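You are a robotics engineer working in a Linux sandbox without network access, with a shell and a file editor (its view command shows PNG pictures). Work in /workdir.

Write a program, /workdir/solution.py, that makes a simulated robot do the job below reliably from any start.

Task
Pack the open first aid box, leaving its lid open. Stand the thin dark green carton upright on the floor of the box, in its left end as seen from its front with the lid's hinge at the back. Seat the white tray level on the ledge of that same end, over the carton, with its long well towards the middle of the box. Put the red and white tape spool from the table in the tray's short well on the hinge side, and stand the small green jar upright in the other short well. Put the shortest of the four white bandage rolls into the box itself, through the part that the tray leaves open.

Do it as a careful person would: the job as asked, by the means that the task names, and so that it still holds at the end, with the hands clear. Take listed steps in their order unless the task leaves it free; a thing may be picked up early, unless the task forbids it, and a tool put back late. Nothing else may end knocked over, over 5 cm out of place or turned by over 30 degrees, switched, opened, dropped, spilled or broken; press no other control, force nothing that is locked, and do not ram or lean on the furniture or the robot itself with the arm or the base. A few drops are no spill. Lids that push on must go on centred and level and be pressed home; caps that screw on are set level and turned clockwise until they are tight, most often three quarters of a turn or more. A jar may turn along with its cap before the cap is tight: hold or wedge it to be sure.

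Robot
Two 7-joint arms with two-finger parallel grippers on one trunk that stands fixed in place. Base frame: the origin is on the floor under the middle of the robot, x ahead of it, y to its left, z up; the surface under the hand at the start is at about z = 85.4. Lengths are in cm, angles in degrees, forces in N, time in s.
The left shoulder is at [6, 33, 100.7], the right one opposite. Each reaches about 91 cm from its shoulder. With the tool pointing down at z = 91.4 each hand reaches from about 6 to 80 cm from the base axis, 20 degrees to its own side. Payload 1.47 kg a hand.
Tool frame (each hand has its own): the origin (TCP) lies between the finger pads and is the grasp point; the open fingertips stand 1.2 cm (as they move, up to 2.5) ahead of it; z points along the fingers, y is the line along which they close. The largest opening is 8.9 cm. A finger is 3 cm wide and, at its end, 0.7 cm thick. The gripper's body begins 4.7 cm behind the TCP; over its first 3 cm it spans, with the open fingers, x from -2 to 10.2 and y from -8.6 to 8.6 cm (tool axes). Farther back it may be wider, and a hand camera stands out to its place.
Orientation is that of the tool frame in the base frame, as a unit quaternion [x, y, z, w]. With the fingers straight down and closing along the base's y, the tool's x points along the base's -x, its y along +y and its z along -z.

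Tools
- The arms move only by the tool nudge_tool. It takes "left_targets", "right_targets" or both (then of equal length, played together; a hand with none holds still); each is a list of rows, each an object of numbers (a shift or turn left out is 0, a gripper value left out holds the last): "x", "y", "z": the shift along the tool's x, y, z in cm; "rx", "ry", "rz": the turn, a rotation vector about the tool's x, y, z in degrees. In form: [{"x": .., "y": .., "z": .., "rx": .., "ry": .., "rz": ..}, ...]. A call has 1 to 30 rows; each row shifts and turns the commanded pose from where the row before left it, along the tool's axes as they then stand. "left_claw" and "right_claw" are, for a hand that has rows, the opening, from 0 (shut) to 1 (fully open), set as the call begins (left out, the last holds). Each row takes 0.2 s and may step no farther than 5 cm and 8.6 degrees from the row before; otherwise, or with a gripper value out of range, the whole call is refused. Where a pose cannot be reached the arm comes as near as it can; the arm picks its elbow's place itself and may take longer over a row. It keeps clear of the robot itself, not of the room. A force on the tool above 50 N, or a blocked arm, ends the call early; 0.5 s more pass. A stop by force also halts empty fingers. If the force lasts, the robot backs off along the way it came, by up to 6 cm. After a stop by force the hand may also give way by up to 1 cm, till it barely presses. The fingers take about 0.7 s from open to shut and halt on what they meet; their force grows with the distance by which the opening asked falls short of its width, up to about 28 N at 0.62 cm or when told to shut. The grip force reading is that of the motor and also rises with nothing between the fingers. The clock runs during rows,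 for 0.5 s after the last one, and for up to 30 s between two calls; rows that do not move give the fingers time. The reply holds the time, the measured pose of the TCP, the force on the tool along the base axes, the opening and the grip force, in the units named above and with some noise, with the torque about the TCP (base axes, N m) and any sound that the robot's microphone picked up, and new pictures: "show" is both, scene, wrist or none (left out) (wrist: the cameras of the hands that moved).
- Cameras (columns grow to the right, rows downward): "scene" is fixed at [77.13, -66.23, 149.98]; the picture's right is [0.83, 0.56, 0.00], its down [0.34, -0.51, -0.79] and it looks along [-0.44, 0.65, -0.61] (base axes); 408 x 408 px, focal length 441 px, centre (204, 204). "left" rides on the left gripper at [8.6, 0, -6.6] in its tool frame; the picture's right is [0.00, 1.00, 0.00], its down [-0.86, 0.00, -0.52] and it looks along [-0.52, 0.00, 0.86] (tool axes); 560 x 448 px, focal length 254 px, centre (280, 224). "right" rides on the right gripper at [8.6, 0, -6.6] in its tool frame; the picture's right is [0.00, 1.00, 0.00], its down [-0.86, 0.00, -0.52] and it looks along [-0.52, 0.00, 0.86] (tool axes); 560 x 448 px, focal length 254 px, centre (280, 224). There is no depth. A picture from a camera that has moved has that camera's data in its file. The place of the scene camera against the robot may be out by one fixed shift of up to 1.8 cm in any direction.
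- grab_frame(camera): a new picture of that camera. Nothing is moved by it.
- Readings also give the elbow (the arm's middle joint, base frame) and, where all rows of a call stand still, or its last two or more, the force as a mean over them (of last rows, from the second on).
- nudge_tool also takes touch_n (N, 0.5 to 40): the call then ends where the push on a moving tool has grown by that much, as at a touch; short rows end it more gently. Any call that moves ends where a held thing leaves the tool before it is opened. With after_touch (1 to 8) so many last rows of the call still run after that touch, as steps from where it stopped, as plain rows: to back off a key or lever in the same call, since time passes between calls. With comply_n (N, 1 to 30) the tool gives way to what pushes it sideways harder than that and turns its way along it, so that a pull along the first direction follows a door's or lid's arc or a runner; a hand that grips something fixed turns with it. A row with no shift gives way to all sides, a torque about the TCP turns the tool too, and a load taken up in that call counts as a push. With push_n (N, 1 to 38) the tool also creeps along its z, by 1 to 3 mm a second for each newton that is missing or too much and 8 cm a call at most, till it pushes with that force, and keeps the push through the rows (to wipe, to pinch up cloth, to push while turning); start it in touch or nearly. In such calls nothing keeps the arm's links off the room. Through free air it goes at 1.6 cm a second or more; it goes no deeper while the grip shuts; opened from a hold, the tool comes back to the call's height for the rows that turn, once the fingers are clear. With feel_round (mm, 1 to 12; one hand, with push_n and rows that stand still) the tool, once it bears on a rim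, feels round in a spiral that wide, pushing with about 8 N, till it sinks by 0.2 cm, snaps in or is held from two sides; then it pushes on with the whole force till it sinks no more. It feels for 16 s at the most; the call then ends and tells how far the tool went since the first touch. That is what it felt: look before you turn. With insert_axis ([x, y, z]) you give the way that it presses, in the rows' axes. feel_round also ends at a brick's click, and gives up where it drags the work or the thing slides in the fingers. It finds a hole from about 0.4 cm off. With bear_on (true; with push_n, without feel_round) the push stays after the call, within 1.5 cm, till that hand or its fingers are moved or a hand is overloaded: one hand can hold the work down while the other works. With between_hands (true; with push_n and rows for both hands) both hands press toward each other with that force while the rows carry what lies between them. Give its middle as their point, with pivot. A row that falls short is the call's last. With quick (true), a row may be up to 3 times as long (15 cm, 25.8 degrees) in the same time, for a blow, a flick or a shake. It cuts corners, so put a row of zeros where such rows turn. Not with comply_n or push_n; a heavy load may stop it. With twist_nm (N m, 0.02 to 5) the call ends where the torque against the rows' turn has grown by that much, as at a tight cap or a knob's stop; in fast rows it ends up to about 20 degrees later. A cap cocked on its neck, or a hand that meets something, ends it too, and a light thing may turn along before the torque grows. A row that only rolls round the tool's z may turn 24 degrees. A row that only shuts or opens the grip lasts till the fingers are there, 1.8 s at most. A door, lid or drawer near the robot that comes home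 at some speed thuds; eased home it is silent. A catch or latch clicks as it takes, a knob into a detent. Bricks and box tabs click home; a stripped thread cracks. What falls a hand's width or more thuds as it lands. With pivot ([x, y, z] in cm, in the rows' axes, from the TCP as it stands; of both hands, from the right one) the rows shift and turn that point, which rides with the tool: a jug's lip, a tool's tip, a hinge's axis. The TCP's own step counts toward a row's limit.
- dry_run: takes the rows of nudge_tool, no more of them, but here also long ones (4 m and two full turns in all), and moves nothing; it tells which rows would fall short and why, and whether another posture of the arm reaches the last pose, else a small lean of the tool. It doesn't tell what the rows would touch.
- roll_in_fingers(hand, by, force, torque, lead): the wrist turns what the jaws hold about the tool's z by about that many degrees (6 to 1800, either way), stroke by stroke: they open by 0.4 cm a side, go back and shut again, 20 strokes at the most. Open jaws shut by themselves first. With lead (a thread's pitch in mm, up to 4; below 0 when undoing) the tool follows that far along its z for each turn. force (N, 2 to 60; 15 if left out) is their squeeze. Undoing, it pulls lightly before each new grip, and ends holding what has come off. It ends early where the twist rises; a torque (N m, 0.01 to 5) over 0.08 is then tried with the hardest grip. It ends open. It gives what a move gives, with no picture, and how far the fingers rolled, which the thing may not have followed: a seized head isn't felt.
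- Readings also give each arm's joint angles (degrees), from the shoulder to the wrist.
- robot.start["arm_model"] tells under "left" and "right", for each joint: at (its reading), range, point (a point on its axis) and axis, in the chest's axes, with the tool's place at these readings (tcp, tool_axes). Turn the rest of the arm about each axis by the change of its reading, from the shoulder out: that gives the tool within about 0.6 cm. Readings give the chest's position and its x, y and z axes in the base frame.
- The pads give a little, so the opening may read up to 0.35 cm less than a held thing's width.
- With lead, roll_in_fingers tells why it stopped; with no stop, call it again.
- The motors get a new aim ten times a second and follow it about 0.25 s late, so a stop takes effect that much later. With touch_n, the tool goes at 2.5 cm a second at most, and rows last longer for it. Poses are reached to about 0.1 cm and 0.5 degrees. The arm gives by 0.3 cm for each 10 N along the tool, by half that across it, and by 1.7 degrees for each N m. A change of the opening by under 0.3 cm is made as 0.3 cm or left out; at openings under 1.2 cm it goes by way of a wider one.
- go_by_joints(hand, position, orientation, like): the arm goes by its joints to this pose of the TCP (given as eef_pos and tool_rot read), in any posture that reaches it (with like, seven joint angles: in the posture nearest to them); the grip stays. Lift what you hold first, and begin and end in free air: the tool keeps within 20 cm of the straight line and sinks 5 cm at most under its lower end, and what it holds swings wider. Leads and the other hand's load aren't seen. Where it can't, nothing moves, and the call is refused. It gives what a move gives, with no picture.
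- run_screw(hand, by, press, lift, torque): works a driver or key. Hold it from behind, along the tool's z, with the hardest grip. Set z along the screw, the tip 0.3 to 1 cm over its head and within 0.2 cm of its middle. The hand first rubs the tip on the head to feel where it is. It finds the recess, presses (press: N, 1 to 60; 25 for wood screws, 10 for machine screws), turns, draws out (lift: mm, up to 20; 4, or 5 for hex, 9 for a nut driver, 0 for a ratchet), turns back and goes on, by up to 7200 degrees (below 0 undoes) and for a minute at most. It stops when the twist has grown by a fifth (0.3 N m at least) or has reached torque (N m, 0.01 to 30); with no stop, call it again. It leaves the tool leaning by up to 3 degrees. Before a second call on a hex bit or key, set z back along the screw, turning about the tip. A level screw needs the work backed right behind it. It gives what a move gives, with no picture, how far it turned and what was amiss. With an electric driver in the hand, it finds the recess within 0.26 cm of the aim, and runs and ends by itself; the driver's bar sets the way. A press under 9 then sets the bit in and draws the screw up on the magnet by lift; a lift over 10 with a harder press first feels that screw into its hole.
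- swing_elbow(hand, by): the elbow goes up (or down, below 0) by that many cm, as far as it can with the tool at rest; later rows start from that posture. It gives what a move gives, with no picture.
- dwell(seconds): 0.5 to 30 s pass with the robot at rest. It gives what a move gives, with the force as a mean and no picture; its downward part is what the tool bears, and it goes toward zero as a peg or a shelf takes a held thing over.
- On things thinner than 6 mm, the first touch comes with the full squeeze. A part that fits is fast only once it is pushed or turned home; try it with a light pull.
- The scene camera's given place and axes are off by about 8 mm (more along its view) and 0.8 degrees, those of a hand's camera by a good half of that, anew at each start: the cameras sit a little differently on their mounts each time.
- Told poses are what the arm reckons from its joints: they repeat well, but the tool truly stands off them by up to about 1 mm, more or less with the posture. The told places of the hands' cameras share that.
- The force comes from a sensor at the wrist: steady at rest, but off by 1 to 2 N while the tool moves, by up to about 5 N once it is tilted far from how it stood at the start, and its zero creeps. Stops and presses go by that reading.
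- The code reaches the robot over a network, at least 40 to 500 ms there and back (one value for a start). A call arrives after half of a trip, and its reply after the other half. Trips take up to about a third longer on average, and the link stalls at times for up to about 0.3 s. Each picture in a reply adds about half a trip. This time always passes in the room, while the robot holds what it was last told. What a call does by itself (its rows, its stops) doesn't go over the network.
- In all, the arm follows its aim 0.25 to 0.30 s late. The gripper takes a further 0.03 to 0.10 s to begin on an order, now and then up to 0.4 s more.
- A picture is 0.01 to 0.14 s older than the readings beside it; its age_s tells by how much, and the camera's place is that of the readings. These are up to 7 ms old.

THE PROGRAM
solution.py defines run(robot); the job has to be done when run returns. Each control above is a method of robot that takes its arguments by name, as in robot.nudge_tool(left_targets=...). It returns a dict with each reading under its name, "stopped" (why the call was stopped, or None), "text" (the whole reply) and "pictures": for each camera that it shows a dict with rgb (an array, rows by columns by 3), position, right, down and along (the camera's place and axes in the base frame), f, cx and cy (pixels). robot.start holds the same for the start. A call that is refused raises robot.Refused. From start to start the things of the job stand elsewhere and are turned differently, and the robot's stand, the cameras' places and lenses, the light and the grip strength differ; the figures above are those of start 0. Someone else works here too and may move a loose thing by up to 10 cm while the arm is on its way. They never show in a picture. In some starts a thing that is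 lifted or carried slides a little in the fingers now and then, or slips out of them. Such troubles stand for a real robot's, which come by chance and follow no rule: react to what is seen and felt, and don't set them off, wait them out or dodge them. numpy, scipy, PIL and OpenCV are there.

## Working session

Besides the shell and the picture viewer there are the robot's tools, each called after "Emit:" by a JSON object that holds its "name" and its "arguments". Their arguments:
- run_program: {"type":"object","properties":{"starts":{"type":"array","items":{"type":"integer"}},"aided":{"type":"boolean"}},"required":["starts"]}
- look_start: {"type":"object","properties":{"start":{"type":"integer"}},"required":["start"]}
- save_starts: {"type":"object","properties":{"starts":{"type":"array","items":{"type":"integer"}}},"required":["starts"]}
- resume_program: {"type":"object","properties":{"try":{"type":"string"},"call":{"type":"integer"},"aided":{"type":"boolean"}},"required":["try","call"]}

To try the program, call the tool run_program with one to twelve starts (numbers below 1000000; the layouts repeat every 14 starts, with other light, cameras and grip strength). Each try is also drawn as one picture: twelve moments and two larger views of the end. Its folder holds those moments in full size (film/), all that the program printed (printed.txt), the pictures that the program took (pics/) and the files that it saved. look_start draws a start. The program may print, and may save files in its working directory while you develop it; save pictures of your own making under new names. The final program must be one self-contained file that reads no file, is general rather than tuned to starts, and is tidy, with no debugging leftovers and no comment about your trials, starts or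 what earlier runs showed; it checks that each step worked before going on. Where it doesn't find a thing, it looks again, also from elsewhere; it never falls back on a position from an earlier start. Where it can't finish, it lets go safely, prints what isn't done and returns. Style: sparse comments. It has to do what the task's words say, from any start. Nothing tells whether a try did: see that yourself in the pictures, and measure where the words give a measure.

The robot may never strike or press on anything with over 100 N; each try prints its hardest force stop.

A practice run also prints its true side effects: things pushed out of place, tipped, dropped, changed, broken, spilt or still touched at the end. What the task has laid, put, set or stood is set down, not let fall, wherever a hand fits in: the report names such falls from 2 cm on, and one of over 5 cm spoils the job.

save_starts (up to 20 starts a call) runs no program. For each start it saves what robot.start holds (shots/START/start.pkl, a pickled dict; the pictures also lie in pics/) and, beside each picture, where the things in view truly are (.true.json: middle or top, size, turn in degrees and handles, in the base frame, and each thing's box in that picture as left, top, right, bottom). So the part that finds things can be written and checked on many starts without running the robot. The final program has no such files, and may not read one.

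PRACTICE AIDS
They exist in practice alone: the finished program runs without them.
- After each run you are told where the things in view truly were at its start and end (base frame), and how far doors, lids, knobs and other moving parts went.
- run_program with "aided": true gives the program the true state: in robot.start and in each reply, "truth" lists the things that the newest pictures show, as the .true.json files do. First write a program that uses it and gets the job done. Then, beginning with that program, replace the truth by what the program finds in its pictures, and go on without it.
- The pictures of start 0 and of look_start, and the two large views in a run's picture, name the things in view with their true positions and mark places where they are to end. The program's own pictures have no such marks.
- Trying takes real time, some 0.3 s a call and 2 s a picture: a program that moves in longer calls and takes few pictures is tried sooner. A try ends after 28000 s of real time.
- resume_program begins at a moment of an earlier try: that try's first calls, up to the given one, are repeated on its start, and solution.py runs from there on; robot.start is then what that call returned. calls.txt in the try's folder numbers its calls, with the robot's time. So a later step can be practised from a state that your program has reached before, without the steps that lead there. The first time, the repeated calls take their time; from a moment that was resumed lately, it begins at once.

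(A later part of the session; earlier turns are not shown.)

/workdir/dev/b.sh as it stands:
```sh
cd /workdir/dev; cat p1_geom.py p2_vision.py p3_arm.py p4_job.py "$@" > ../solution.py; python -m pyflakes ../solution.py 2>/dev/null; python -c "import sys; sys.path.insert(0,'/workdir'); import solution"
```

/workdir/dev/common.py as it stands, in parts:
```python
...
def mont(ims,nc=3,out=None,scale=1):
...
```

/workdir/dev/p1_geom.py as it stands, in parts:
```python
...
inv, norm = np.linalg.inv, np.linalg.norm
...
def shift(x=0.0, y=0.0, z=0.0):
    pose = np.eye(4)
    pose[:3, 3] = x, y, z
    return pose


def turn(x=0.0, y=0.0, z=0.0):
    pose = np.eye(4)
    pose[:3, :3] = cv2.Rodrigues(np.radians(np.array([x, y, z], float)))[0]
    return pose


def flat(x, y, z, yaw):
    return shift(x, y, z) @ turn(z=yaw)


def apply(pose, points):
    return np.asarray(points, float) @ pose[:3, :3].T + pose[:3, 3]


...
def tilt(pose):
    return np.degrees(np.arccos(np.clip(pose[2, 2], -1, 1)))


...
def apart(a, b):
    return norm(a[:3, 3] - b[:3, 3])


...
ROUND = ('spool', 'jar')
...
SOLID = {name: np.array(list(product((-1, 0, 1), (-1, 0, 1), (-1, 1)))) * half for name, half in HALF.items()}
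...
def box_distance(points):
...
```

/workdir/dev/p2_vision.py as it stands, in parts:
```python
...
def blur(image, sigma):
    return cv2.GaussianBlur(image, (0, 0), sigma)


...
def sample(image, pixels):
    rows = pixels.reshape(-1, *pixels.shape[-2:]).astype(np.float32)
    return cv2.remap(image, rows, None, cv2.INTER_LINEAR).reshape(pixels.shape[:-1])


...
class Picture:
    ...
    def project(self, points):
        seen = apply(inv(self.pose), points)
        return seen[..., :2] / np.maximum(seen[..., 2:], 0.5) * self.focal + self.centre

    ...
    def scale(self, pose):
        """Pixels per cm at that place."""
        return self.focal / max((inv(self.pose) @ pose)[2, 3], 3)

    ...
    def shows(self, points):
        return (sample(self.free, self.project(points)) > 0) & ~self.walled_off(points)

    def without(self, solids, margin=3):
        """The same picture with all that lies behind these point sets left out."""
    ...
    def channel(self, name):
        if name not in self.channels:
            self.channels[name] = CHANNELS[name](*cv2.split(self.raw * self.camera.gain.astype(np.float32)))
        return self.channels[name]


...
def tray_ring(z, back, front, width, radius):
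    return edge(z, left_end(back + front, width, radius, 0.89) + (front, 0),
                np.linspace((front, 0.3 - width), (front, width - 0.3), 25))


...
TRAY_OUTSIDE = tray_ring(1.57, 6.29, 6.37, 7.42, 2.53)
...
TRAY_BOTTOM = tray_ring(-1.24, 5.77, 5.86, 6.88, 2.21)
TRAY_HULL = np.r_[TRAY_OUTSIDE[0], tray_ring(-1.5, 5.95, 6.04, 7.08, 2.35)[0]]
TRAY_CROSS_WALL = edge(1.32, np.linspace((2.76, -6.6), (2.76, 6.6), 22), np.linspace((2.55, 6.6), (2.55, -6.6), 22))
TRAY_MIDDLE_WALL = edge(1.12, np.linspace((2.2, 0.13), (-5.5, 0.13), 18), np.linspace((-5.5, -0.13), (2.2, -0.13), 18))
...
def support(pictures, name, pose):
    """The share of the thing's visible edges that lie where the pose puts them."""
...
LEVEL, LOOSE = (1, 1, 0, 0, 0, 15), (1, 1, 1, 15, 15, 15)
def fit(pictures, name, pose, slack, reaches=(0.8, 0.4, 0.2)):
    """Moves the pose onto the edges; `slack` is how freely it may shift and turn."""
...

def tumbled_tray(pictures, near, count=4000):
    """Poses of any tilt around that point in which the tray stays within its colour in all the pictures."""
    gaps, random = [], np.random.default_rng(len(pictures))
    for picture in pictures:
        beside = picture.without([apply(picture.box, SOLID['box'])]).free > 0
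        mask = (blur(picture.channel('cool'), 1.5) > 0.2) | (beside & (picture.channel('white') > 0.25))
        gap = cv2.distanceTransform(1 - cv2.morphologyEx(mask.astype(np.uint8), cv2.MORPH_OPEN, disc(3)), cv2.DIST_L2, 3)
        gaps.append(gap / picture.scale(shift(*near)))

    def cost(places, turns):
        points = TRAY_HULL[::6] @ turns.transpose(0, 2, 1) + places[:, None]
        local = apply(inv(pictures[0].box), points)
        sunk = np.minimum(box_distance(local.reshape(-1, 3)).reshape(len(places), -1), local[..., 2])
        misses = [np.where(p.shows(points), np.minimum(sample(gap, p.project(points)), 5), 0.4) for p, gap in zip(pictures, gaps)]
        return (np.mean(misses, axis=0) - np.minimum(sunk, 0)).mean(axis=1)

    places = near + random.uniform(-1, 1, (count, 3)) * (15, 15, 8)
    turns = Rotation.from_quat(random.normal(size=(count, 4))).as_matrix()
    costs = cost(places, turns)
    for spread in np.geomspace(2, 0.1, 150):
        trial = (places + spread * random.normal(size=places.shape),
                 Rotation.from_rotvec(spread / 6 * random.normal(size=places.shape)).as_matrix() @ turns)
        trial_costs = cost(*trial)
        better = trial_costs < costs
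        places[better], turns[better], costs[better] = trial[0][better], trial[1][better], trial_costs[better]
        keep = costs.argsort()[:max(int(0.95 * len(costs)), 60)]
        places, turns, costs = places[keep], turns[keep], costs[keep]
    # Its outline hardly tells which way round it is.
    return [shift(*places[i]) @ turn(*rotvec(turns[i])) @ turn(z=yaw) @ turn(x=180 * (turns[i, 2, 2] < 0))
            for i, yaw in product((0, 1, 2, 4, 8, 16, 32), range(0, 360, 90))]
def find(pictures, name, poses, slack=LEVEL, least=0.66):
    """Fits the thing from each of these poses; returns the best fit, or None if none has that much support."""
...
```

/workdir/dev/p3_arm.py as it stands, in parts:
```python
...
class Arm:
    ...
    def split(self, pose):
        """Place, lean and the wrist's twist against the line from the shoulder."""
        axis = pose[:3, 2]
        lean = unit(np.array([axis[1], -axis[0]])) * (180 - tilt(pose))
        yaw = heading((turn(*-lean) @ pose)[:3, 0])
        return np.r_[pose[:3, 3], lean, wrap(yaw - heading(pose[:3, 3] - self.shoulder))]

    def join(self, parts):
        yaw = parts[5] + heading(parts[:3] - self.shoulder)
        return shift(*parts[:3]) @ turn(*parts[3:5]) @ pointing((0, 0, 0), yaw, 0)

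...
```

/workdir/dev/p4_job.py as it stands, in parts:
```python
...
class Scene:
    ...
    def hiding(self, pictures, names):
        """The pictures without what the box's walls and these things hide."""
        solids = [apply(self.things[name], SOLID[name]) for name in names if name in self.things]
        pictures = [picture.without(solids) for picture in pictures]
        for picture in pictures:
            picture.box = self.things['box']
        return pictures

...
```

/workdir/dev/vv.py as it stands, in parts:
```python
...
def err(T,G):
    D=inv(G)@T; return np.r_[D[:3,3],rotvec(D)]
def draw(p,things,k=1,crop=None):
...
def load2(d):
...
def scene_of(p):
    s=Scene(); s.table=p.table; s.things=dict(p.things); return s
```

Emit:
{"name": "run_program", "arguments": {"starts": [42,43,44,45,46,47], "aided": true}}

```text
start 42: the program ran to its end; ended at 356 s after 202 calls; force stops 0; side effects: none; picture: runs/012_start42/film.png
truly, at the start (base frame, cm): dark green carton middle [35.9, 11.9, 88.7], turned -97.0 degrees; left end of the first aid box top [58.4, 1.8, 85.9], turned -93.0 degrees; white tray middle [33.2, -4.7, 87.2], turned 34.0 degrees; first aid box ledge top [58.4, 1.9, 94.8], turned -93.0 degrees; tape spool middle [48.6, -29.9, 87.0], turned -73.0 degrees; tray's back well top [29.9, -2.7, 85.9], turned 34.0 degrees; green balm jar middle [37.3, -21.5, 88.1], turned -93.0 degrees; tray's front well top [33.8, -8.6, 85.9], turned 34.0 degrees; short bandage roll middle [62.5, -29.8, 86.9]; first aid box middle [58.4, -4.4, 91.9], turned -93.0 degrees; balm jar lid middle [37.3, -21.5, 90.3], turned -93.0 degrees; red latch middle [74.3, -5.1, 113.8], turned to -20.0 degrees (shut 0.0, open 80.0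); white tape cover middle [48.6, -29.9, 87.0], turned -73.0 degrees; first aid box lid middle [73.7, -5.1, 104.9], turned to 115.0 degrees (shut 0.0, open 115.0); light blue carton middle [60.5, -6.7, 89.2], turned -92.0 degrees; red carrying handle middle [73.8, -5.1, 102.1], turned to 0.0 degrees (shut 0.0, open 90.0)
truly, at the end (base frame, cm): dark green carton middle [58.1, 3.0, 89.0], turned -165.0 degrees; white tray middle [56.6, 0.5, 96.1], turned -72.0 degrees; first aid box ledge top [58.4, 1.9, 94.8], turned -93.0 degrees; tape spool middle [48.6, -29.9, 87.0], turned -73.0 degrees; tray's back well top [58.2, 3.3, 93.7], turned -72.0 degrees; green balm jar middle [37.3, -21.5, 88.1], turned -93.0 degrees; tray's front well top [52.7, 0.7, 97.1], turned -72.0 degrees; short bandage roll middle [62.5, -29.8, 86.9]; first aid box middle [58.4, -4.4, 91.9], turned -93.0 degrees; balm jar lid middle [37.3, -21.5, 90.3], turned -93.0 degrees; white tape cover middle [48.6, -29.9, 87.0], turned -73.0 degrees; gauze packet middle [55.8, -42.0, 86.1]; bandage roll middle [57.9, -32.8, 86.8]
truly, parts that move: red latch turns from 0 (shut) to 80 (open) degrees: -20 at the start, -20 to -20 on the way, -20 at the end; first aid box lid turns from 0 (shut) to 115 (open) degrees: 115 at the start, 115 to 115 on the way, 115 at the end; red carrying handle turns from 0 (shut) to 90 (open) degrees: 0 at the start, 0 to 0 on the way, 0 at the end
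DROP carton topple [-14.5 -20.9   6.6]
carton: dropped for the test
carton: it slipped out of the fingers
DROP tray route [-5.2 -3.2 16.6]
tray: dropped for the test
tray: it was not found
tray: it was not found
tray: it was not found
FAILED the tray could not be packed
Stopped: the tray could not be packed
Not packed: tray, spool, jar, roll
time 356.1

start 43: the program ran to its end; ended at 373 s after 215 calls; force stops 0; side effects: none; picture: runs/012_start43/film.png
truly, at the start (base frame, cm): dark green carton middle [39.3, 18.2, 88.9], turned 1.0 degrees; left end of the first aid box top [60.4, 6.8, 86.1], turned -95.0 degrees; white tray middle [31.9, 6.7, 87.4], turned 94.0 degrees; first aid box ledge top [60.4, 6.9, 95.0], turned -95.0 degrees; tape spool middle [49.2, -24.5, 87.2], turned -75.0 degrees; tray's back well top [28.5, 4.9, 86.1], turned 94.0 degrees; green balm jar middle [38.4, -15.6, 88.3], turned -95.0 degrees; tray's front well top [35.5, 5.3, 86.1], turned 94.0 degrees; short bandage roll middle [63.2, -24.9, 87.1]; first aid box middle [60.2, 0.6, 92.1], turned -95.0 degrees; balm jar lid middle [38.4, -15.6, 90.5], turned -95.0 degrees; white tape cover middle [49.2, -24.5, 87.2], turned -75.0 degrees; red latch middle [76.0, -0.8, 114.0], turned to -20.0 degrees (shut 0.0, open 80.0); light blue carton middle [62.1, -1.8, 89.4], turned -94.0 degrees; bandage roll middle [58.4, -27.8, 87.0]
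truly, at the end (base frame, cm): dark green carton middle [60.5, 6.9, 89.2], turned -25.0 degrees; white tray middle [59.9, 6.3, 96.2], turned -101.0 degrees; first aid box ledge top [60.4, 6.9, 95.0], turned -95.0 degrees; tape spool middle [49.2, -24.5, 87.2], turned -75.0 degrees; tray's back well top [62.6, 6.6, 93.3], turned -101.0 degrees; green balm jar middle [38.4, -15.6, 88.3], turned -95.0 degrees; tray's front well top [56.6, 8.6, 96.2], turned -101.0 degrees; short bandage roll middle [63.2, -24.9, 87.1]; first aid box middle [60.2, 0.6, 92.1], turned -95.0 degrees; balm jar lid middle [38.4, -15.6, 90.5], turned -95.0 degrees; white tape cover middle [49.2, -24.5, 87.2], turned -75.0 degrees; gauze packet middle [55.9, -36.9, 86.3]; bandage roll middle [58.4, -27.8, 87.0]
truly, parts that move: red latch turns from 0 (shut) to 80 (open) degrees: -20 at the start, -20 to -20 on the way, -20 at the end; first aid box lid turns from 0 (shut) to 115 (open) degrees: 115 at the start, 115 to 115 on the way, 115 at the end; red carrying handle turns from 0 (shut) to 90 (open) degrees: 0 at the start, 0 to 0.1 on the way, 0.1 at the end
DROP carton topple [-15.2 -21.2   6.6]
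carton: dropped for the test
carton: it slipped out of the fingers
DROP tray route [-5.9 -1.9 16.8]
tray: dropped for the test
tray: it was not found
tray: it was not found
tray: it was not found
FAILED the tray could not be packed
Stopped: the tray could not be packed
Not packed: tray, spool, jar, roll
time 373.2

start 44: the program ran to its end; ended at 478 s after 242 calls; force stops 0; side effects: tape was dropped, not set down; tape spool was let fall 5 cm into its place; picture: runs/012_start44/film.png
truly, at the start (base frame, cm): dark green carton middle [44.6, 21.8, 89.0], turned 4.0 degrees; left end of the first aid box top [62.4, 9.3, 86.2], turned -94.0 degrees; white tray middle [33.5, 4.3, 87.5], turned -3.0 degrees; first aid box ledge top [62.4, 9.4, 95.2], turned -94.0 degrees; tape spool middle [51.8, -22.2, 87.3], turned -74.0 degrees; tray's back well top [32.1, 7.9, 86.2], turned -3.0 degrees; green balm jar middle [40.8, -13.5, 88.4], turned -94.0 degrees; tray's front well top [31.7, 0.9, 86.2], turned -3.0 degrees; short bandage roll middle [65.8, -22.4, 87.2]; first aid box middle [62.3, 3.1, 92.2], turned -94.0 degrees; balm jar lid middle [40.8, -13.5, 90.6], turned -94.0 degrees; white tape cover middle [51.8, -22.2, 87.3], turned -74.0 degrees; red latch middle [78.1, 2.0, 114.1], turned to -20.0 degrees (shut 0.0, open 80.0); bandage roll middle [61.0, -25.3, 87.2]; light blue carton middle [64.2, 0.7, 89.5], turned -93.0 degrees
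truly, at the end (base frame, cm): dark green carton middle [62.4, 9.2, 89.3], turned -24.0 degrees; left end of the first aid box top [62.4, 9.3, 86.2], turned -94.0 degrees; white tray middle [62.4, 9.3, 96.7], turned -94.0 degrees; first aid box ledge top [62.4, 9.4, 95.2], turned -94.0 degrees; tape spool middle [65.9, 11.1, 96.8], turned -94.0 degrees; tray's back well top [66.0, 10.6, 95.4], turned -94.0 degrees; green balm jar middle [59.1, 11.2, 97.9], turned -153.0 degrees; tray's front well top [59.0, 11.2, 95.4], turned -94.0 degrees; short bandage roll middle [63.7, -4.2, 87.8]; first aid box middle [62.3, 3.1, 92.2], turned -94.0 degrees; gauze packet middle [58.7, -34.5, 86.4]; balm jar lid middle [59.1, 11.2, 100.1], turned -153.0 degrees; bandage roll middle [60.5, -25.5, 87.2]
truly, parts that move: red latch turns from 0 (shut) to 80 (open) degrees: -20 at the start, -20 to -20 on the way, -20 at the end; first aid box lid turns from 0 (shut) to 115 (open) degrees: 115 at the start, 115 to 115 on the way, 115 at the end; red carrying handle turns from 0 (shut) to 90 (open) degrees: 0 at the start, 0 to 0.2 on the way, 0.2 at the end
DROP carton topple [-17.2 -17.3   6.5]
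carton: dropped for the test
carton: it is no longer where it was seen
DROP tray route [-4.1 -8.5 16.6]
tray: dropped for the test
DROP spool hover [-8.5  3.5 16. ]
spool: dropped for the test
DROP jar route [-7.6 -7.8 17.6]
jar: dropped for the test
DROP roll route [10.   0.4 16.6]
roll: dropped for the test
The box is packed.
time 477.5

start 45: the program ran to its end; ended at 1603 s after 810 calls; force stops 0; side effects: lozenge carton tipped; tape tipped; tape was dropped, not set down; picture: runs/012_start45/film.png
truly, at the start (base frame, cm): dark green carton middle [37.5, 9.2, 88.3], turned -62.0 degrees; left end of the first aid box top [57.5, -0.6, 85.5], turned -95.0 degrees; white tray middle [31.1, -7.6, 86.8], turned 36.0 degrees; first aid box ledge top [57.5, -0.5, 94.4], turned -95.0 degrees; tape spool middle [46.2, -31.8, 86.6], turned -75.0 degrees; tray's back well top [27.7, -5.7, 85.5], turned 36.0 degrees; green balm jar middle [35.3, -22.8, 87.7], turned -95.0 degrees; tray's front well top [31.8, -11.4, 85.5], turned 36.0 degrees; short bandage roll middle [60.1, -32.3, 86.5]; first aid box middle [57.2, -6.8, 91.5], turned -95.0 degrees; balm jar lid middle [35.3, -22.8, 89.9], turned -95.0 degrees; red latch middle [73.0, -8.2, 113.4], turned to -20.0 degrees (shut 0.0, open 80.0); white tape cover middle [46.2, -31.8, 86.6], turned -75.0 degrees; first aid box lid middle [72.4, -8.2, 104.5], turned to 115.0 degrees (shut 0.0, open 115.0); light blue carton middle [59.1, -9.2, 88.8], turned -94.0 degrees; red carrying handle middle [72.5, -8.2, 101.7], turned to 0.0 degrees (shut 0.0, open 90.0)
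truly, at the end (base frame, cm): dark green carton middle [31.7, 9.3, 86.3], turned 20.0 degrees; left end of the first aid box top [57.4, -0.5, 85.5], turned -95.0 degrees; white tray middle [57.3, -0.6, 96.0], turned -95.0 degrees; first aid box ledge top [57.4, -0.4, 94.4], turned -95.0 degrees; tape spool middle [52.0, 1.3, 96.8], turned -103.0 degrees; tray's back well top [60.9, 0.7, 94.7], turned -95.0 degrees; green balm jar middle [35.2, -22.9, 87.7], turned -159.0 degrees; tray's front well top [53.9, 1.4, 94.7], turned -95.0 degrees; short bandage roll middle [56.0, -15.4, 87.2]; first aid box middle [57.1, -6.7, 91.5], turned -95.0 degrees; balm jar lid middle [35.2, -22.9, 89.9], turned -159.0 degrees; gauze packet middle [52.7, -44.2, 85.7]; bandage roll middle [55.1, -35.3, 86.4]
truly, parts that move: red latch turns from 0 (shut) to 80 (open) degrees: -20 at the start, -20.1 to -20 on the way, -20.1 at the end; first aid box lid turns from 0 (shut) to 115 (open) degrees: 115 at the start, 115 to 115 on the way, 115 at the end; red carrying handle turns from 0 (shut) to 90 (open) degrees: 0 at the start, 0 to 0.4 on the way, 0.4 at the end
DROP carton topple [-12.3 -21.9   6.5]
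carton: dropped for the test
carton: the arm fell short
carton: the arm fell short
carton: the arm fell short
carton: the arm fell short
carton: the arm fell short
carton: the arm fell short
carton: the arm fell short
FAILED the carton could not be packed
DROP tray route [-4.8 -4.8 16.4]
tray: dropped for the test
DROP spool route [-7.7 -0.8 16.6]
spool: dropped for the test
spool: it was not found
spool: it was not found
spool: it was not found
FAILED the spool could not be packed
FAILED the jar could not be packed
DROP roll topple [24.   6.6  4.6]
roll: dropped for the test
roll: it met something on the way down
roll: it met something on the way down
spool: it was not found
spool: it was not found
spool: it was not found
FAILED the spool could not be packed
FAILED the jar could not be packed
The box is packed.
time 1602.7

start 46: the program ran to its end; ended at 431 s after 245 calls; force stops 0; side effects: none; picture: runs/012_start46/film.png
truly, at the start (base frame, cm): dark green carton middle [34.1, 20.1, 87.1], turned -83.0 degrees; left end of the first aid box top [54.1, 12.6, 84.3], turned -83.0 degrees; white tray middle [28.1, 5.9, 85.6], turned 44.0 degrees; first aid box ledge top [54.1, 12.7, 93.3], turned -83.0 degrees; tape spool middle [49.4, -20.3, 85.4], turned -63.0 degrees; tray's back well top [24.5, 7.3, 84.3], turned 44.0 degrees; green balm jar middle [37.0, -13.8, 86.5], turned -83.0 degrees; tray's front well top [29.4, 2.2, 84.3], turned 44.0 degrees; short bandage roll middle [63.2, -18.0, 85.3]; first aid box middle [55.1, 6.5, 90.3], turned -83.0 degrees; balm jar lid middle [37.0, -13.8, 88.7], turned -83.0 degrees; white tape cover middle [49.4, -20.3, 85.4], turned -63.0 degrees; bandage roll middle [59.1, -21.7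, 85.2]; red latch middle [70.8, 8.3, 112.2], turned to -20.0 degrees (shut 0.0, open 80.0); light blue carton middle [57.5, 4.5, 87.6], turned -82.0 degrees; gauze packet middle [58.4, -31.1, 84.5]
truly, at the end (base frame, cm): dark green carton middle [55.0, 12.5, 87.4], turned 169.0 degrees; white tray middle [53.2, 10.6, 94.8], turned -56.0 degrees; first aid box ledge top [54.9, 12.5, 93.3], turned -81.0 degrees; tape spool middle [49.4, -20.3, 85.4], turned -63.0 degrees; tray's back well top [54.0, 13.9, 92.6], turned -56.0 degrees; green balm jar middle [37.0, -13.8, 86.5], turned -83.0 degrees; tray's front well top [49.3, 9.7, 95.7], turned -56.0 degrees; short bandage roll middle [63.2, -18.0, 85.3]; first aid box middle [56.2, 6.3, 90.3], turned -81.0 degrees; balm jar lid middle [37.0, -13.8, 88.7], turned -83.0 degrees; white tape cover middle [49.4, -20.3, 85.4], turned -63.0 degrees; gauze packet middle [58.4, -31.1, 84.5]; bandage roll middle [59.1, -21.7, 85.2]
truly, parts that move: red latch turns from 0 (shut) to 80 (open) degrees: -20 at the start, -20 to -20 on the way, -20 at the end; first aid box lid turns from 0 (shut) to 115 (open) degrees: 115 at the start, 115 to 115 on the way, 115 at the end; red carrying handle turns from 0 (shut) to 90 (open) degrees: 0 at the start, 0 to 0 on the way, 0 at the end
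DROP carton topple [-17.1 -19.4   6.5]
carton: dropped for the test
carton: it slipped out of the fingers
carton: it slipped out of the fingers
DROP tray route [-5.8 -3.9 16.8]
tray: dropped for the test
tray: it was not found
tray: it was not found
tray: it was not found
FAILED the tray could not be packed
Stopped: the tray could not be packed
Not packed: tray, spool, jar, roll
time 430.9

start 47: the program ran to its end; ended at 352 s after 197 calls; force stops 0; side effects: none; picture: runs/012_start47/film.png
truly, at the start (base frame, cm): dark green carton middle [42.0, 10.7, 88.5], turned 13.0 degrees; left end of the first aid box top [62.5, 1.3, 85.7], turned -93.0 degrees; white tray middle [34.0, -7.9, 86.9], turned -43.0 degrees; first aid box ledge top [62.5, 1.4, 94.6], turned -93.0 degrees; tape spool middle [52.3, -30.3, 86.7], turned -73.0 degrees; tray's back well top [35.3, -4.2, 85.7], turned -43.0 degrees; green balm jar middle [41.1, -21.7, 87.9], turned -93.0 degrees; tray's front well top [30.5, -9.3, 85.7], turned -43.0 degrees; short bandage roll middle [66.2, -30.3, 86.6]; first aid box middle [62.4, -4.9, 91.7], turned -93.0 degrees; balm jar lid middle [41.1, -21.7, 90.1], turned -93.0 degrees; white tape cover middle [52.3, -30.3, 86.7], turned -73.0 degrees
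truly, at the end (base frame, cm): dark green carton middle [62.4, 1.3, 88.8], turned -3.0 degrees; white tray middle [54.2, -1.4, 99.2], turned -77.0 degrees; first aid box ledge top [62.5, 1.4, 94.6], turned -93.0 degrees; tape spool middle [52.3, -30.3, 86.7], turned -73.0 degrees; tray's back well top [57.3, 0.9, 98.0], turned -77.0 degrees; green balm jar middle [41.1, -21.7, 87.9], turned -93.0 degrees; tray's front well top [50.5, -0.6, 98.0], turned -77.0 degrees; short bandage roll middle [66.2, -30.3, 86.6]; first aid box middle [62.4, -4.9, 91.7], turned -93.0 degrees; balm jar lid middle [41.1, -21.7, 90.1], turned -93.0 degrees; white tape cover middle [52.3, -30.3, 86.7], turned -73.0 degrees; gauze packet middle [59.3, -42.5, 85.9]; bandage roll middle [61.5, -33.4, 86.6]
truly, parts that move: red latch turns from 0 (shut) to 80 (open) degrees: -20 at the start, -20 to -20 on the way, -20 at the end; first aid box lid turns from 0 (shut) to 115 (open) degrees: 115 at the start, 115 to 115 on the way, 115 at the end; red carrying handle turns from 0 (shut) to 90 (open) degrees: 0 at the start, 0 to 0.1 on the way, 0.1 at the end
DROP carton topple [-12.8 -19.7   6.5]
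carton: dropped for the test
DROP tray route [-3.  -8.  16.5]
tray: dropped for the test
tray: it was not found
tray: it was not found
tray: it was not found
FAILED the tray could not be packed
Stopped: the tray could not be packed
Not packed: tray, spool, jar, roll
time 351.5
```

```bash
cd /workdir/dev; cat >> vv.py <<'E'
def true_tray(ps):
    for p in ps:
        t={t['name']:t for t in p.truth or []}
        if all(k in t for k in('white tray',"tray's back well","tray's front well")):
            c=np.array(t['white tray']['centre']); W=np.array([t[k].get('centre',t[k].get('top')) for k in("tray's back well","tray's front well")])-c
            T=shift(*c); T[:3,:3]=Rotation.align_vectors(W,[(-1.6,3.5,-1.27),(-1.6,-3.5,-1.27)])[0].as_matrix(); return T
def after_drop(d,name):
    import re
    L=open(d+'/dbg.txt').read().split('let go '+name)[1]; k=int(re.search(r'p(\d+) \S+ sight',L)[1]); return k-2
E
cat > t16.py <<'E'
import vv
from vv import *
ims=[]
for d in sorted(glob.glob(sys.argv[1])):
    ps=load2(d); k=after_drop(d,'tray'); q=[p for p in ps[k:k+6] if p.tag=='locate look']; G=true_tray(q); s=scene_of(q[-1]); q=s.hiding(q,ROUND)
    near=np.r_[q[0].things['tray'][:2,3],q[0].table+9]
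    H=tumbled_tray(q,near); T=find(q,'tray',H,LOOSE,.2); F=fit(q,'tray',G,LOOSE)
    print(d[-7:],len(q),'tilt',round(tilt(G)),'hull',np.array([apart(h,G) for h in H[::4]]),'found',err(T,G),round(support(q,'tray',T),2),'true',np.array([support([p],'tray',F) for p in q]))
    ims+=[draw(p,[('tray',F)],1,(F,300)) for p in q[1:4]]+[cv2.getRectSubPix((q[2].channel('cool')*600).astype('u1'),(300,300),tuple(map(float,q[2].project(F[:3,3]))))]
mont(ims,8,'v/a.png',.62)
E
python t16.py '../runs/012*'
```

```text
Traceback (most recent call last):
  File "/workdir/dev/t16.py", line 8, in <module>
    print(d[-7:],len(q),'tilt',round(tilt(G)),'hull',np.array([apart(h,G) for h in H[::4]]),'found',err(T,G),round(support(q,'tray',T),2),'true',np.array([support([p],'tray',F) for p in q]))
                                                                                                    ~~~^^^^^
  File "/workdir/dev/vv.py", line 30, in err
    D=inv(G)@T; return np.r_[D[:3,3],rotvec(D)]
      ~~~~~~^~
ValueError: matmul: Input operand 1 does not have enough dimensions (has 0, gufunc core with signature (n?,k),(k,m?)->(n?,m?) requires 1)
```

View /workdir/dev/v/a.png

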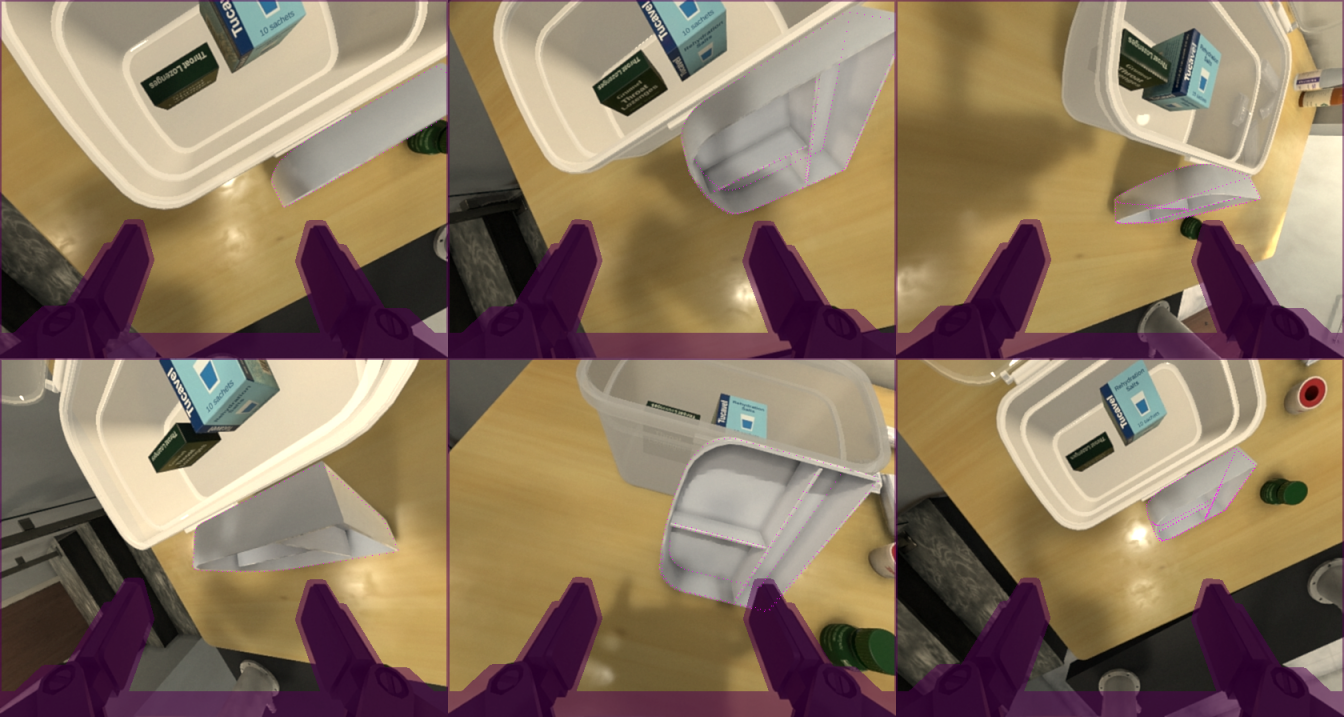

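```bash
cd /workdir/dev; sed -i "s/; F=fit(q,'tray',G,LOOSE)/; F=fit(q,'tray',G,LOOSE); T=H[0] if T is None else T/" t16.py; python t16.py '../runs/012*'
```

```text
start42 6 tilt 33 hull [2.68 2.52 2.91 3.57 3.75 3.34 3.76] found [  1.09   2.36  -0.65 -18.43  12.97  -9.62] 0.12 true [0.72 0.63 0.48 0.57 0.47 0.54]
start43 6 tilt 29 hull [3.08 2.78 2.72 2.23 2.09 3.22 2.36] found [ -0.02  -0.28   0.05 -22.9   -3.2    0.83] 0.36 true [0.6  0.54 0.65 0.48 0.43 0.58]
start44 4 tilt 65 hull [ 0.11  0.2   0.25  0.23  0.48  0.49 24.8 ] found [-0.07  0.   -0.02 -0.04 -2.43 -0.08] 0.68 true [0.68 0.75 0.65 0.61]
start45 4 tilt 38 hull [0.15 0.24 0.5  0.51 0.81 1.01 1.01] found [-0.06 -0.03 -0.03  0.69 -1.58 -0.  ] 0.56 true [0.55 0.53 0.55 0.59]
start46 6 tilt 31 hull [4.2  3.97 4.01 3.95 3.6  3.94 4.34] found [  2.98   2.73  -1.14 -25.12  15.87 -44.83] 0.1 true [0.68 0.53 0.49 0.51 0.46 0.45]
start47 6 tilt 1 hull [2.27 2.42 3.17 2.69 2.88 3.51 3.31] found [  0.8    1.71  -1.26 -39.8   23.37 -22.67] 0.07 true [0.8  0.81 0.79 0.82 0.86 0.64]
```

View /workdir/dev/v/a.png

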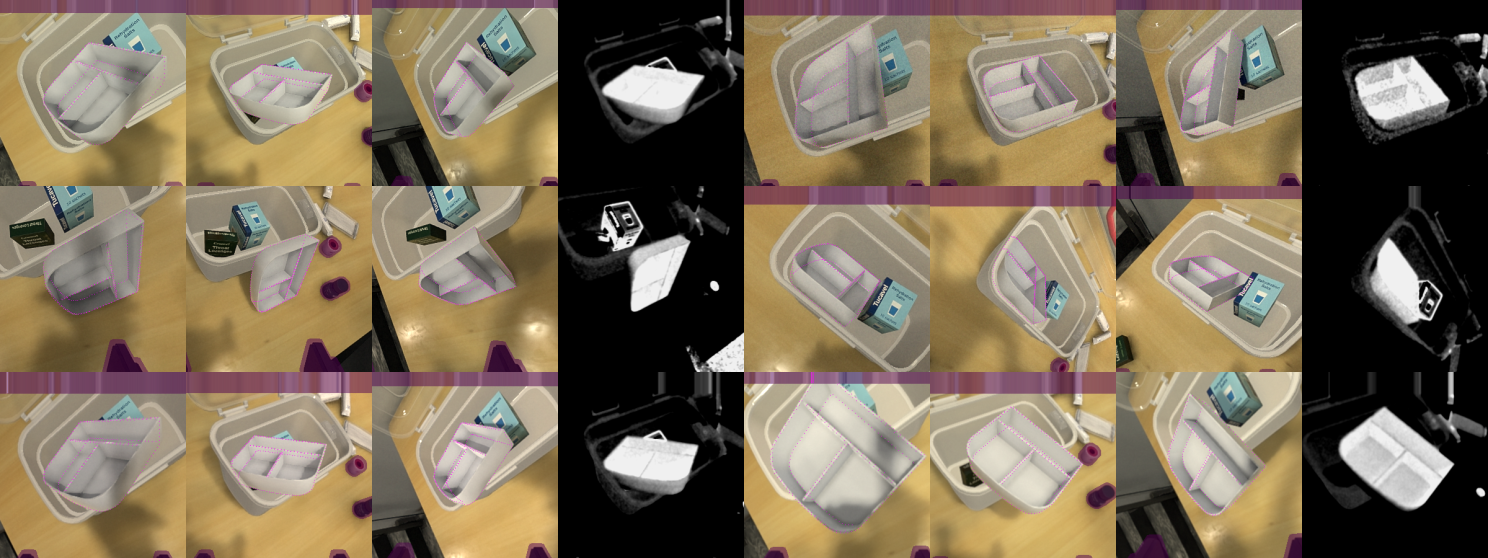

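```bash
cd /workdir/dev; cat > t19.py <<'E'
import vv
from vv import *
ims=[]
for d in ('012_start47','012_start42'):
    d='../runs/'+d; ps=load2(d); k=after_drop(d,'tray'); q=[p for p in ps[k:k+6] if p.tag=='locate look']; G=true_tray(q); s=scene_of(q[-1]); q=s.hiding(q,ROUND)
    near=np.r_[q[0].things['tray'][:2,3],q[0].table+9]; H=tumbled_tray(q,near)
    for p in q:
        beside = p.without([apply(p.box, SOLID['box'])]).free > 0
        mask = (blur(p.channel('cool'), 1.5) > 0.2) | (beside & (p.channel('white') > 0.25))
        im=draw(p,[('tray',H[0])]); im[mask,1]=255; ims.append(im)
    print(box_distance(apply(inv(p.box)@G,TRAY_HULL)).min(),[p.shows(apply(G,TRAY_HULL)).mean().round(2) for p in q])
mont(ims,4,'v/a.png',.6)
E
python t19.py
```

```text
-0.19681346980159514 [np.float64(0.95), np.float64(0.96), np.float64(1.0), np.float64(1.0), np.float64(1.0), np.float64(1.0)]
-0.3038512968454595 [np.float64(1.0), np.float64(1.0), np.float64(0.93), np.float64(1.0), np.float64(1.0), np.float64(1.0)]
```

View /workdir/dev/v/a.png

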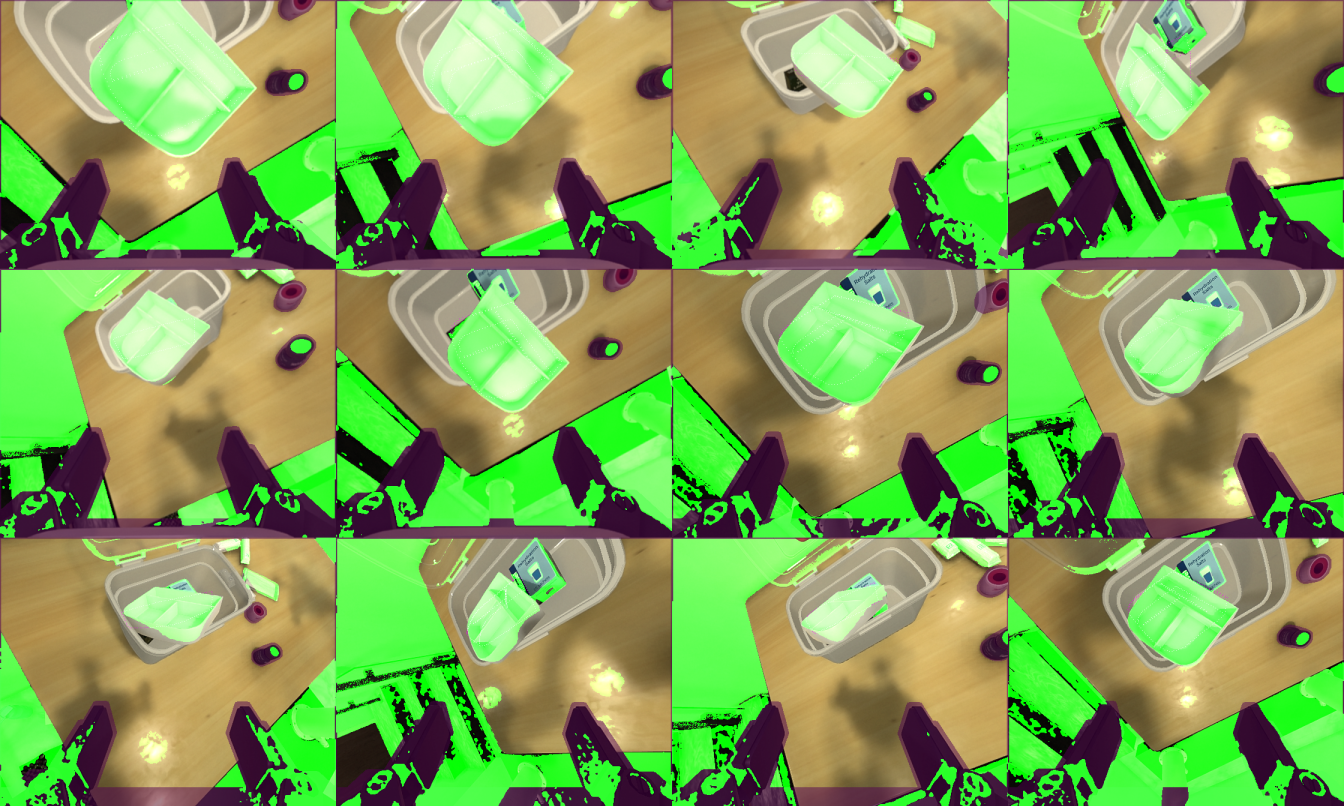

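```bash
cd /workdir/dev; python - <<'E'
s=open('p2_vision.py').read()
a=s.index('def tumbled_tray'); b=s.index('    places = near + random')
s=s[:a]+'''def tumbled_tray(pictures, near, count=4000):
    """Poses of any tilt around that point in which the tray fills its patch of colour in all the pictures."""
    gaps, random = [], np.random.default_rng(len(pictures))
    for picture in pictures:
        beside = picture.without([apply(picture.box, SOLID['box'])]).free > 0
        mask = (blur(picture.channel('cool'), 1.5) > 0.17) | (beside & (picture.channel('white') > 0.25))
        mask = cv2.medianBlur(mask.astype(np.uint8), 9)
        gap = cv2.distanceTransform(1 - mask, cv2.DIST_L2, 3) - cv2.distanceTransform(mask, cv2.DIST_L2, 3)
        gaps.append(gap / picture.scale(shift(*near)))

    def miss(picture, gap, points):
        """Each piece of wall has either its top or its foot on the outline."""
        off = sample(gap, picture.project(points)).reshape(len(points), 2, -1).max(axis=1)
        return np.where(picture.shows(points).reshape(len(points), 2, -1).all(axis=1), abs(np.clip(off, -2, 5)), 1)

    def cost(places, turns):
        points = TRAY_HULL @ turns.transpose(0, 2, 1) + places[:, None]
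        local = apply(inv(pictures[0].box), points.reshape(-1, 3))
        sunk = np.clip(-np.minimum(box_distance(local), local[:, 2]), 0, 5).reshape(len(places), -1)
        return np.mean([miss(*view, points) for view in zip(pictures, gaps)], axis=(0, 2)) + sunk.mean(axis=1)

'''+s[b:]
s=s.replace("TRAY_HULL = np.r_[TRAY_OUTSIDE[0], tray_ring(-1.5, 5.95, 6.04, 7.08, 2.35)[0]]","TRAY_HULL = np.r_[TRAY_OUTSIDE[0], tray_ring(-1.5, 5.95, 6.04, 7.08, 2.35)[0]]\nTRAY_POSTS = TRAY_HULL.reshape(2, -1, 3)[:, ::5].reshape(-1, 3)")
s=s.replace("points = TRAY_HULL @ turns","points = TRAY_POSTS @ turns")
open('p2_vision.py','w').write(s)
E
cat > t16.py <<'E'
import vv
from vv import *
from multiprocessing import Pool
def one(d):
    ps=load2(d); k=after_drop(d,'tray'); q=[p for p in ps[k:k+6] if p.tag=='locate look']; G=true_tray(q); s=scene_of(q[-1]); Q=s.hiding(q,ROUND); o=[]
    if G is None: G=flat(48.55,-7.05,92.2,-93.2)@turn(x=58.7)
    for n in range(4,len(Q)+1,2):
        q=Q[:n]; near=np.r_[q[0].things['tray'][:2,3],q[0].table+9]
        H=tumbled_tray(q,near); F=[fit(q,'tray',h,LOOSE,(1.4,.7,.3,.2)) for h in H]; S=np.array([support(q,'tray',f) for f in F]); ok=np.array([apart(f,G)<.5 and norm(err(f,G)[3:])<6 for f in F])
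        o.append(f"{d[-7:]} {n} tilt {tilt(G):.0f} hull {np.array([apart(h,G) for h in H[::4]])} {err(F[S.argmax()],G)} good {S[ok].max(initial=0):.2f} x{ok.sum()} bad {S[~ok].max():.2f}")
    return '\n'.join(o)
print('\n'.join(Pool(2).map(one,sorted(glob.glob(sys.argv[1]))+['../runs/011_start33'])))
E
python t16.py '../runs/012*'; cd ../runs; for s in 42 43 45 46 44; do echo == $s; grep -v "study_box\|review\|survey" 012_start$s/dbg.txt | cut -c1-130 | sed -n '4,/tray/p' | head -22 | grep -v follow; done
```

```text
start42 4 tilt 33 hull [0.37 0.33 0.65 0.92 0.43 0.73 4.08] [-0.04 -0.02 -0.06  0.62 -0.65 -0.  ] good 0.61 x6 bad 0.34
start42 6 tilt 33 hull [0.2  0.25 0.56 0.63 0.69 1.59 1.24] [-0.03 -0.06 -0.04  0.69 -0.59 -0.28] good 0.58 x7 bad 0.33
start43 4 tilt 29 hull [0.3  0.55 0.79 0.67 0.86 0.62 0.93] [-0.08 -0.02 -0.01  0.62 -0.88  0.25] good 0.57 x6 bad 0.41
start43 6 tilt 29 hull [0.39 0.19 0.3  0.75 0.59 1.14 0.7 ] [-0.08 -0.   -0.01  0.53 -0.98  0.14] good 0.55 x7 bad 0.39
start44 4 tilt 65 hull [ 0.36  0.45  0.35  0.5   0.4   0.67 37.1 ] [-0.07  0.   -0.02 -0.05 -2.44 -0.09] good 0.68 x6 bad 0.40
start45 4 tilt 38 hull [0.42 0.95 0.87 0.89 0.75 1.75 1.33] [-0.06 -0.03 -0.03  0.76 -1.56 -0.06] good 0.56 x6 bad 0.33
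start46 4 tilt 31 hull [0.28 0.69 0.47 0.65 0.99 1.48 2.14] [-0.09  0.03 -0.04  0.09 -1.98 -0.32] good 0.55 x6 bad 0.30
start46 6 tilt 31 hull [0.45 0.67 0.73 0.45 0.46 1.52 1.93] [-0.08  0.02 -0.03  0.04 -1.94 -0.38] good 0.52 x6 bad 0.29
start47 4 tilt 1 hull [ 0.27  0.82 24.27 32.38 33.92 26.6  28.35] [ 0.09  0.01 -0.   -0.25 -1.26  0.62] good 0.80 x2 bad 0.44
start47 6 tilt 1 hull [ 0.25  0.23  0.88  0.95  1.23 12.53 11.96] [ 0.1   0.01 -0.   -0.24 -1.27  0.63] good 0.78 x5 bad 0.42
start33 4 tilt 59 hull [ 0.39  0.21  0.63  1.8   4.24  9.11 32.79] [ 0.    0.03 -0.    0.06 -0.11  0.46] good 0.70 x4 bad 0.43
start33 6 tilt 59 hull [ 0.31  0.3   0.42  0.82  1.19 34.8  21.58] [ 0.   -0.   -0.    0.02 -0.15  0.34] good 0.68 x5 bad 0.41
== 42
[73s p12 cpu0.1] pick ('carton', 'left', '[35.91, 11.98, 91.51] yaw -6.8 tilt 180.0', 2.16, 18.9)
   let go carton [36.62, 10.14, 94.62] yaw -54.6 tilt 148.1
[92s p16 cpu0.8] sight ('carton', 2, '[39.17, 10.81, 88.69] yaw 130.0 tilt 0.0')
[101s p18 cpu0.1] pick ('carton', 'left', '[39.17, 10.81, 91.51] yaw -50.0 tilt 180.0', 2.16, 19.3)
[106s p18 cpu0.1] go_above (False, '[58.36, 2.02, 91.78] yaw -72.6 tilt 180.0')
[106s p19 cpu0.0] go_above (False, '[58.36, 2.04, 91.78] yaw -72.5 tilt 180.0')
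   let go carton [58.34, 2.08, 102.53] yaw -72.9 tilt 179.6
[120s p23 cpu1.8] sight ('carton', 2, '[58.11, 2.98, 88.99] yaw 105.0 tilt 0.0')
[127s p25 cpu0.8] sight ('tray', 2, '[33.14, -4.75, 87.18] yaw 33.8 tilt 0.0')
== 43
[74s p12 cpu0.1] pick ('carton', 'left', '[39.38, 18.27, 91.61] yaw -89.4 tilt 180.0', 2.15, 15.9)
   let go carton [38.98, 16.86, 94.69] yaw -53.4 tilt 148.1
[92s p16 cpu0.9] sight ('carton', 2, '[40.62, 18.77, 88.79] yaw 125.9 tilt 0.0')
[101s p18 cpu0.1] pick ('carton', 'left', '[40.62, 18.77, 91.61] yaw -54.1 tilt 180.0', 2.15, 16.2)
   let go carton [42.32, 17.56, 107.11] yaw -60.1 tilt 179.8
[115s p22 cpu0.7] sight ('carton', 2, '[40.55, 18.69, 88.79] yaw 125.8 tilt 0.0')
[125s p24 cpu0.1] pick ('carton', 'left', '[40.55, 18.69, 91.61] yaw -54.2 tilt 180.0', 2.15, 16.6)
[130s p24 cpu0.1] go_above (False, '[60.41, 6.96, 92.04] yaw -115.0 tilt 180.0')
[130s p25 cpu0.0] go_above (False, '[60.4, 6.99, 92.04] yaw -115.0 tilt 180.0')
   let go carton [60.44, 6.96, 92.56] yaw -114.9 tilt 179.7
[149s p27 cpu1.2] sight ('carton', 2, '[60.45, 6.9, 89.09] yaw 65.3 tilt 0.0')
[155s p29 cpu0.8] sight ('tray', 2, '[31.91, 6.75, 87.28] yaw 93.8 tilt 0.0')
== 45
[75s p12 cpu0.1] pick ('carton', 'left', '[37.52, 9.25, 91.13] yaw 28.1 tilt 180.0', 2.15, 16.2)
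   let go carton [37.65, 6.9, 94.22] yaw 65.0 tilt 147.9
[102s p16 cpu0.8] sight ('carton', 2, '[31.71, 9.32, 86.31] yaw -119.5 tilt 90.0')
[128s p20 cpu0.8] sight ('carton', 2, '[31.66, 9.36, 86.31] yaw -119.7 tilt 90.0')
[148s p24 cpu0.8] sight ('carton', 2, '[31.67, 9.37, 86.31] yaw -119.8 tilt 90.0')
[169s p28 cpu0.7] sight ('carton', 2, '[31.66, 9.35, 86.31] yaw -119.7 tilt 90.0')
[190s p32 cpu0.8] sight ('carton', 2, '[31.68, 9.35, 86.31] yaw -119.7 tilt 90.0')
[210s p36 cpu0.8] sight ('carton', 2, '[31.68, 9.35, 86.31] yaw -119.7 tilt 90.0')
[230s p40 cpu0.8] sight ('carton', 2, '[31.66, 9.35, 86.31] yaw -119.6 tilt 90.0')
[252s p44 cpu0.8] sight ('carton', 2, '[31.68, 9.36, 86.31] yaw -119.8 tilt 90.0')
[258s p46 cpu0.7] sight ('tray', 2, '[31.03, -7.58, 86.8] yaw 35.5 tilt 0.0')
== 46
[67s p12 cpu0.1] pick ('carton', 'left', '[34.09, 20.19, 89.94] yaw 6.6 tilt 180.0', 2.16, 17.8)
   let go carton [34.66, 20.13, 93.0] yaw 43.8 tilt 148.0
[86s p16 cpu0.7] sight ('carton', 2, '[33.07, 22.66, 87.12] yaw 47.6 tilt 0.0')
[96s p18 cpu0.1] pick ('carton', 'left', '[33.07, 22.66, 89.94] yaw 47.6 tilt 180.0', 2.16, 17.6)
   let go carton [33.02, 22.69, 99.88] yaw 47.5 tilt 179.7
[111s p22 cpu0.6] sight ('carton', 2, '[35.79, 20.06, 85.12] yaw 34.1 tilt 90.0')
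[123s p24 cpu0.1] pick ('carton', 'left', '[35.9, 19.1, 86.96] yaw -55.9 tilt 144.0', 6.47, 12.7)
[130s p24 cpu0.1] go_above (True, '[34.42, 22.04, 88.25] yaw -100.0 tilt 126.0')
   let go carton [34.45, 21.98, 88.01] yaw -100.0 tilt 125.8
[147s p26 cpu0.7] sight ('carton', 2, '[34.14, 20.22, 87.12] yaw -9.9 tilt 0.0')
[156s p28 cpu0.1] pick ('carton', 'left', '[34.14, 20.22, 89.94] yaw -9.9 tilt 180.0', 2.16, 18.1)
   let go carton [33.99, 20.3, 104.74] yaw -10.0 tilt 179.5
[171s p32 cpu0.7] sight ('carton', 2, '[34.22, 20.39, 87.12] yaw -9.8 tilt 0.0')
[180s p34 cpu0.1] pick ('carton', 'left', '[34.22, 20.39, 89.94] yaw -9.8 tilt 180.0', 2.16, 17.5)
== 44
[74s p12 cpu0.1] pick ('carton', 'left', '[44.56, 21.83, 91.82] yaw -85.5 tilt 180.0', 2.17, 16.9)
   let go carton [44.31, 21.43, 94.95] yaw -93.7 tilt 148.1
[92s p16 cpu0.7] sight ('carton', 2, '[50.77, 21.68, 87.0] yaw 86.4 tilt 90.0')
[112s p22 cpu0.6] sight ('carton', 2, '[45.93, 27.01, 87.0] yaw 87.0 tilt 90.0')
[123s p24 cpu0.1] pick ('carton', 'left', '[47.02, 26.95, 88.82] yaw -3.0 tilt 135.0', 6.54, 10.6)
[130s p24 cpu0.1] go_above (True, '[43.15, 20.64, 90.11] yaw 40.0 tilt 135.0')
   let go carton [43.21, 20.66, 90.18] yaw 40.3 tilt 134.8
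[145s p26 cpu0.8] sight ('carton', 2, '[44.57, 21.78, 89.0] yaw 130.3 tilt 0.0')
[154s p28 cpu0.1] pick ('carton', 'left', '[44.57, 21.78, 91.82] yaw -49.7 tilt 180.0', 2.17, 16.9)
[159s p28 cpu0.1] go_above (False, '[62.3, 9.33, 92.23] yaw -113.9 tilt 180.0')
[159s p29 cpu0.0] go_above (False, '[62.35, 9.33, 92.23] yaw -113.8 tilt 180.0')
   let go carton [62.4, 9.28, 92.24] yaw -113.9 tilt 179.9
[179s p31 cpu1.2] sight ('carton', 2, '[62.33, 9.22, 89.3] yaw 66.4 tilt 0.0')
[185s p33 cpu0.8] sight ('tray', 2, '[33.42, 4.36, 87.49] yaw -2.9 tilt 0.0')
```

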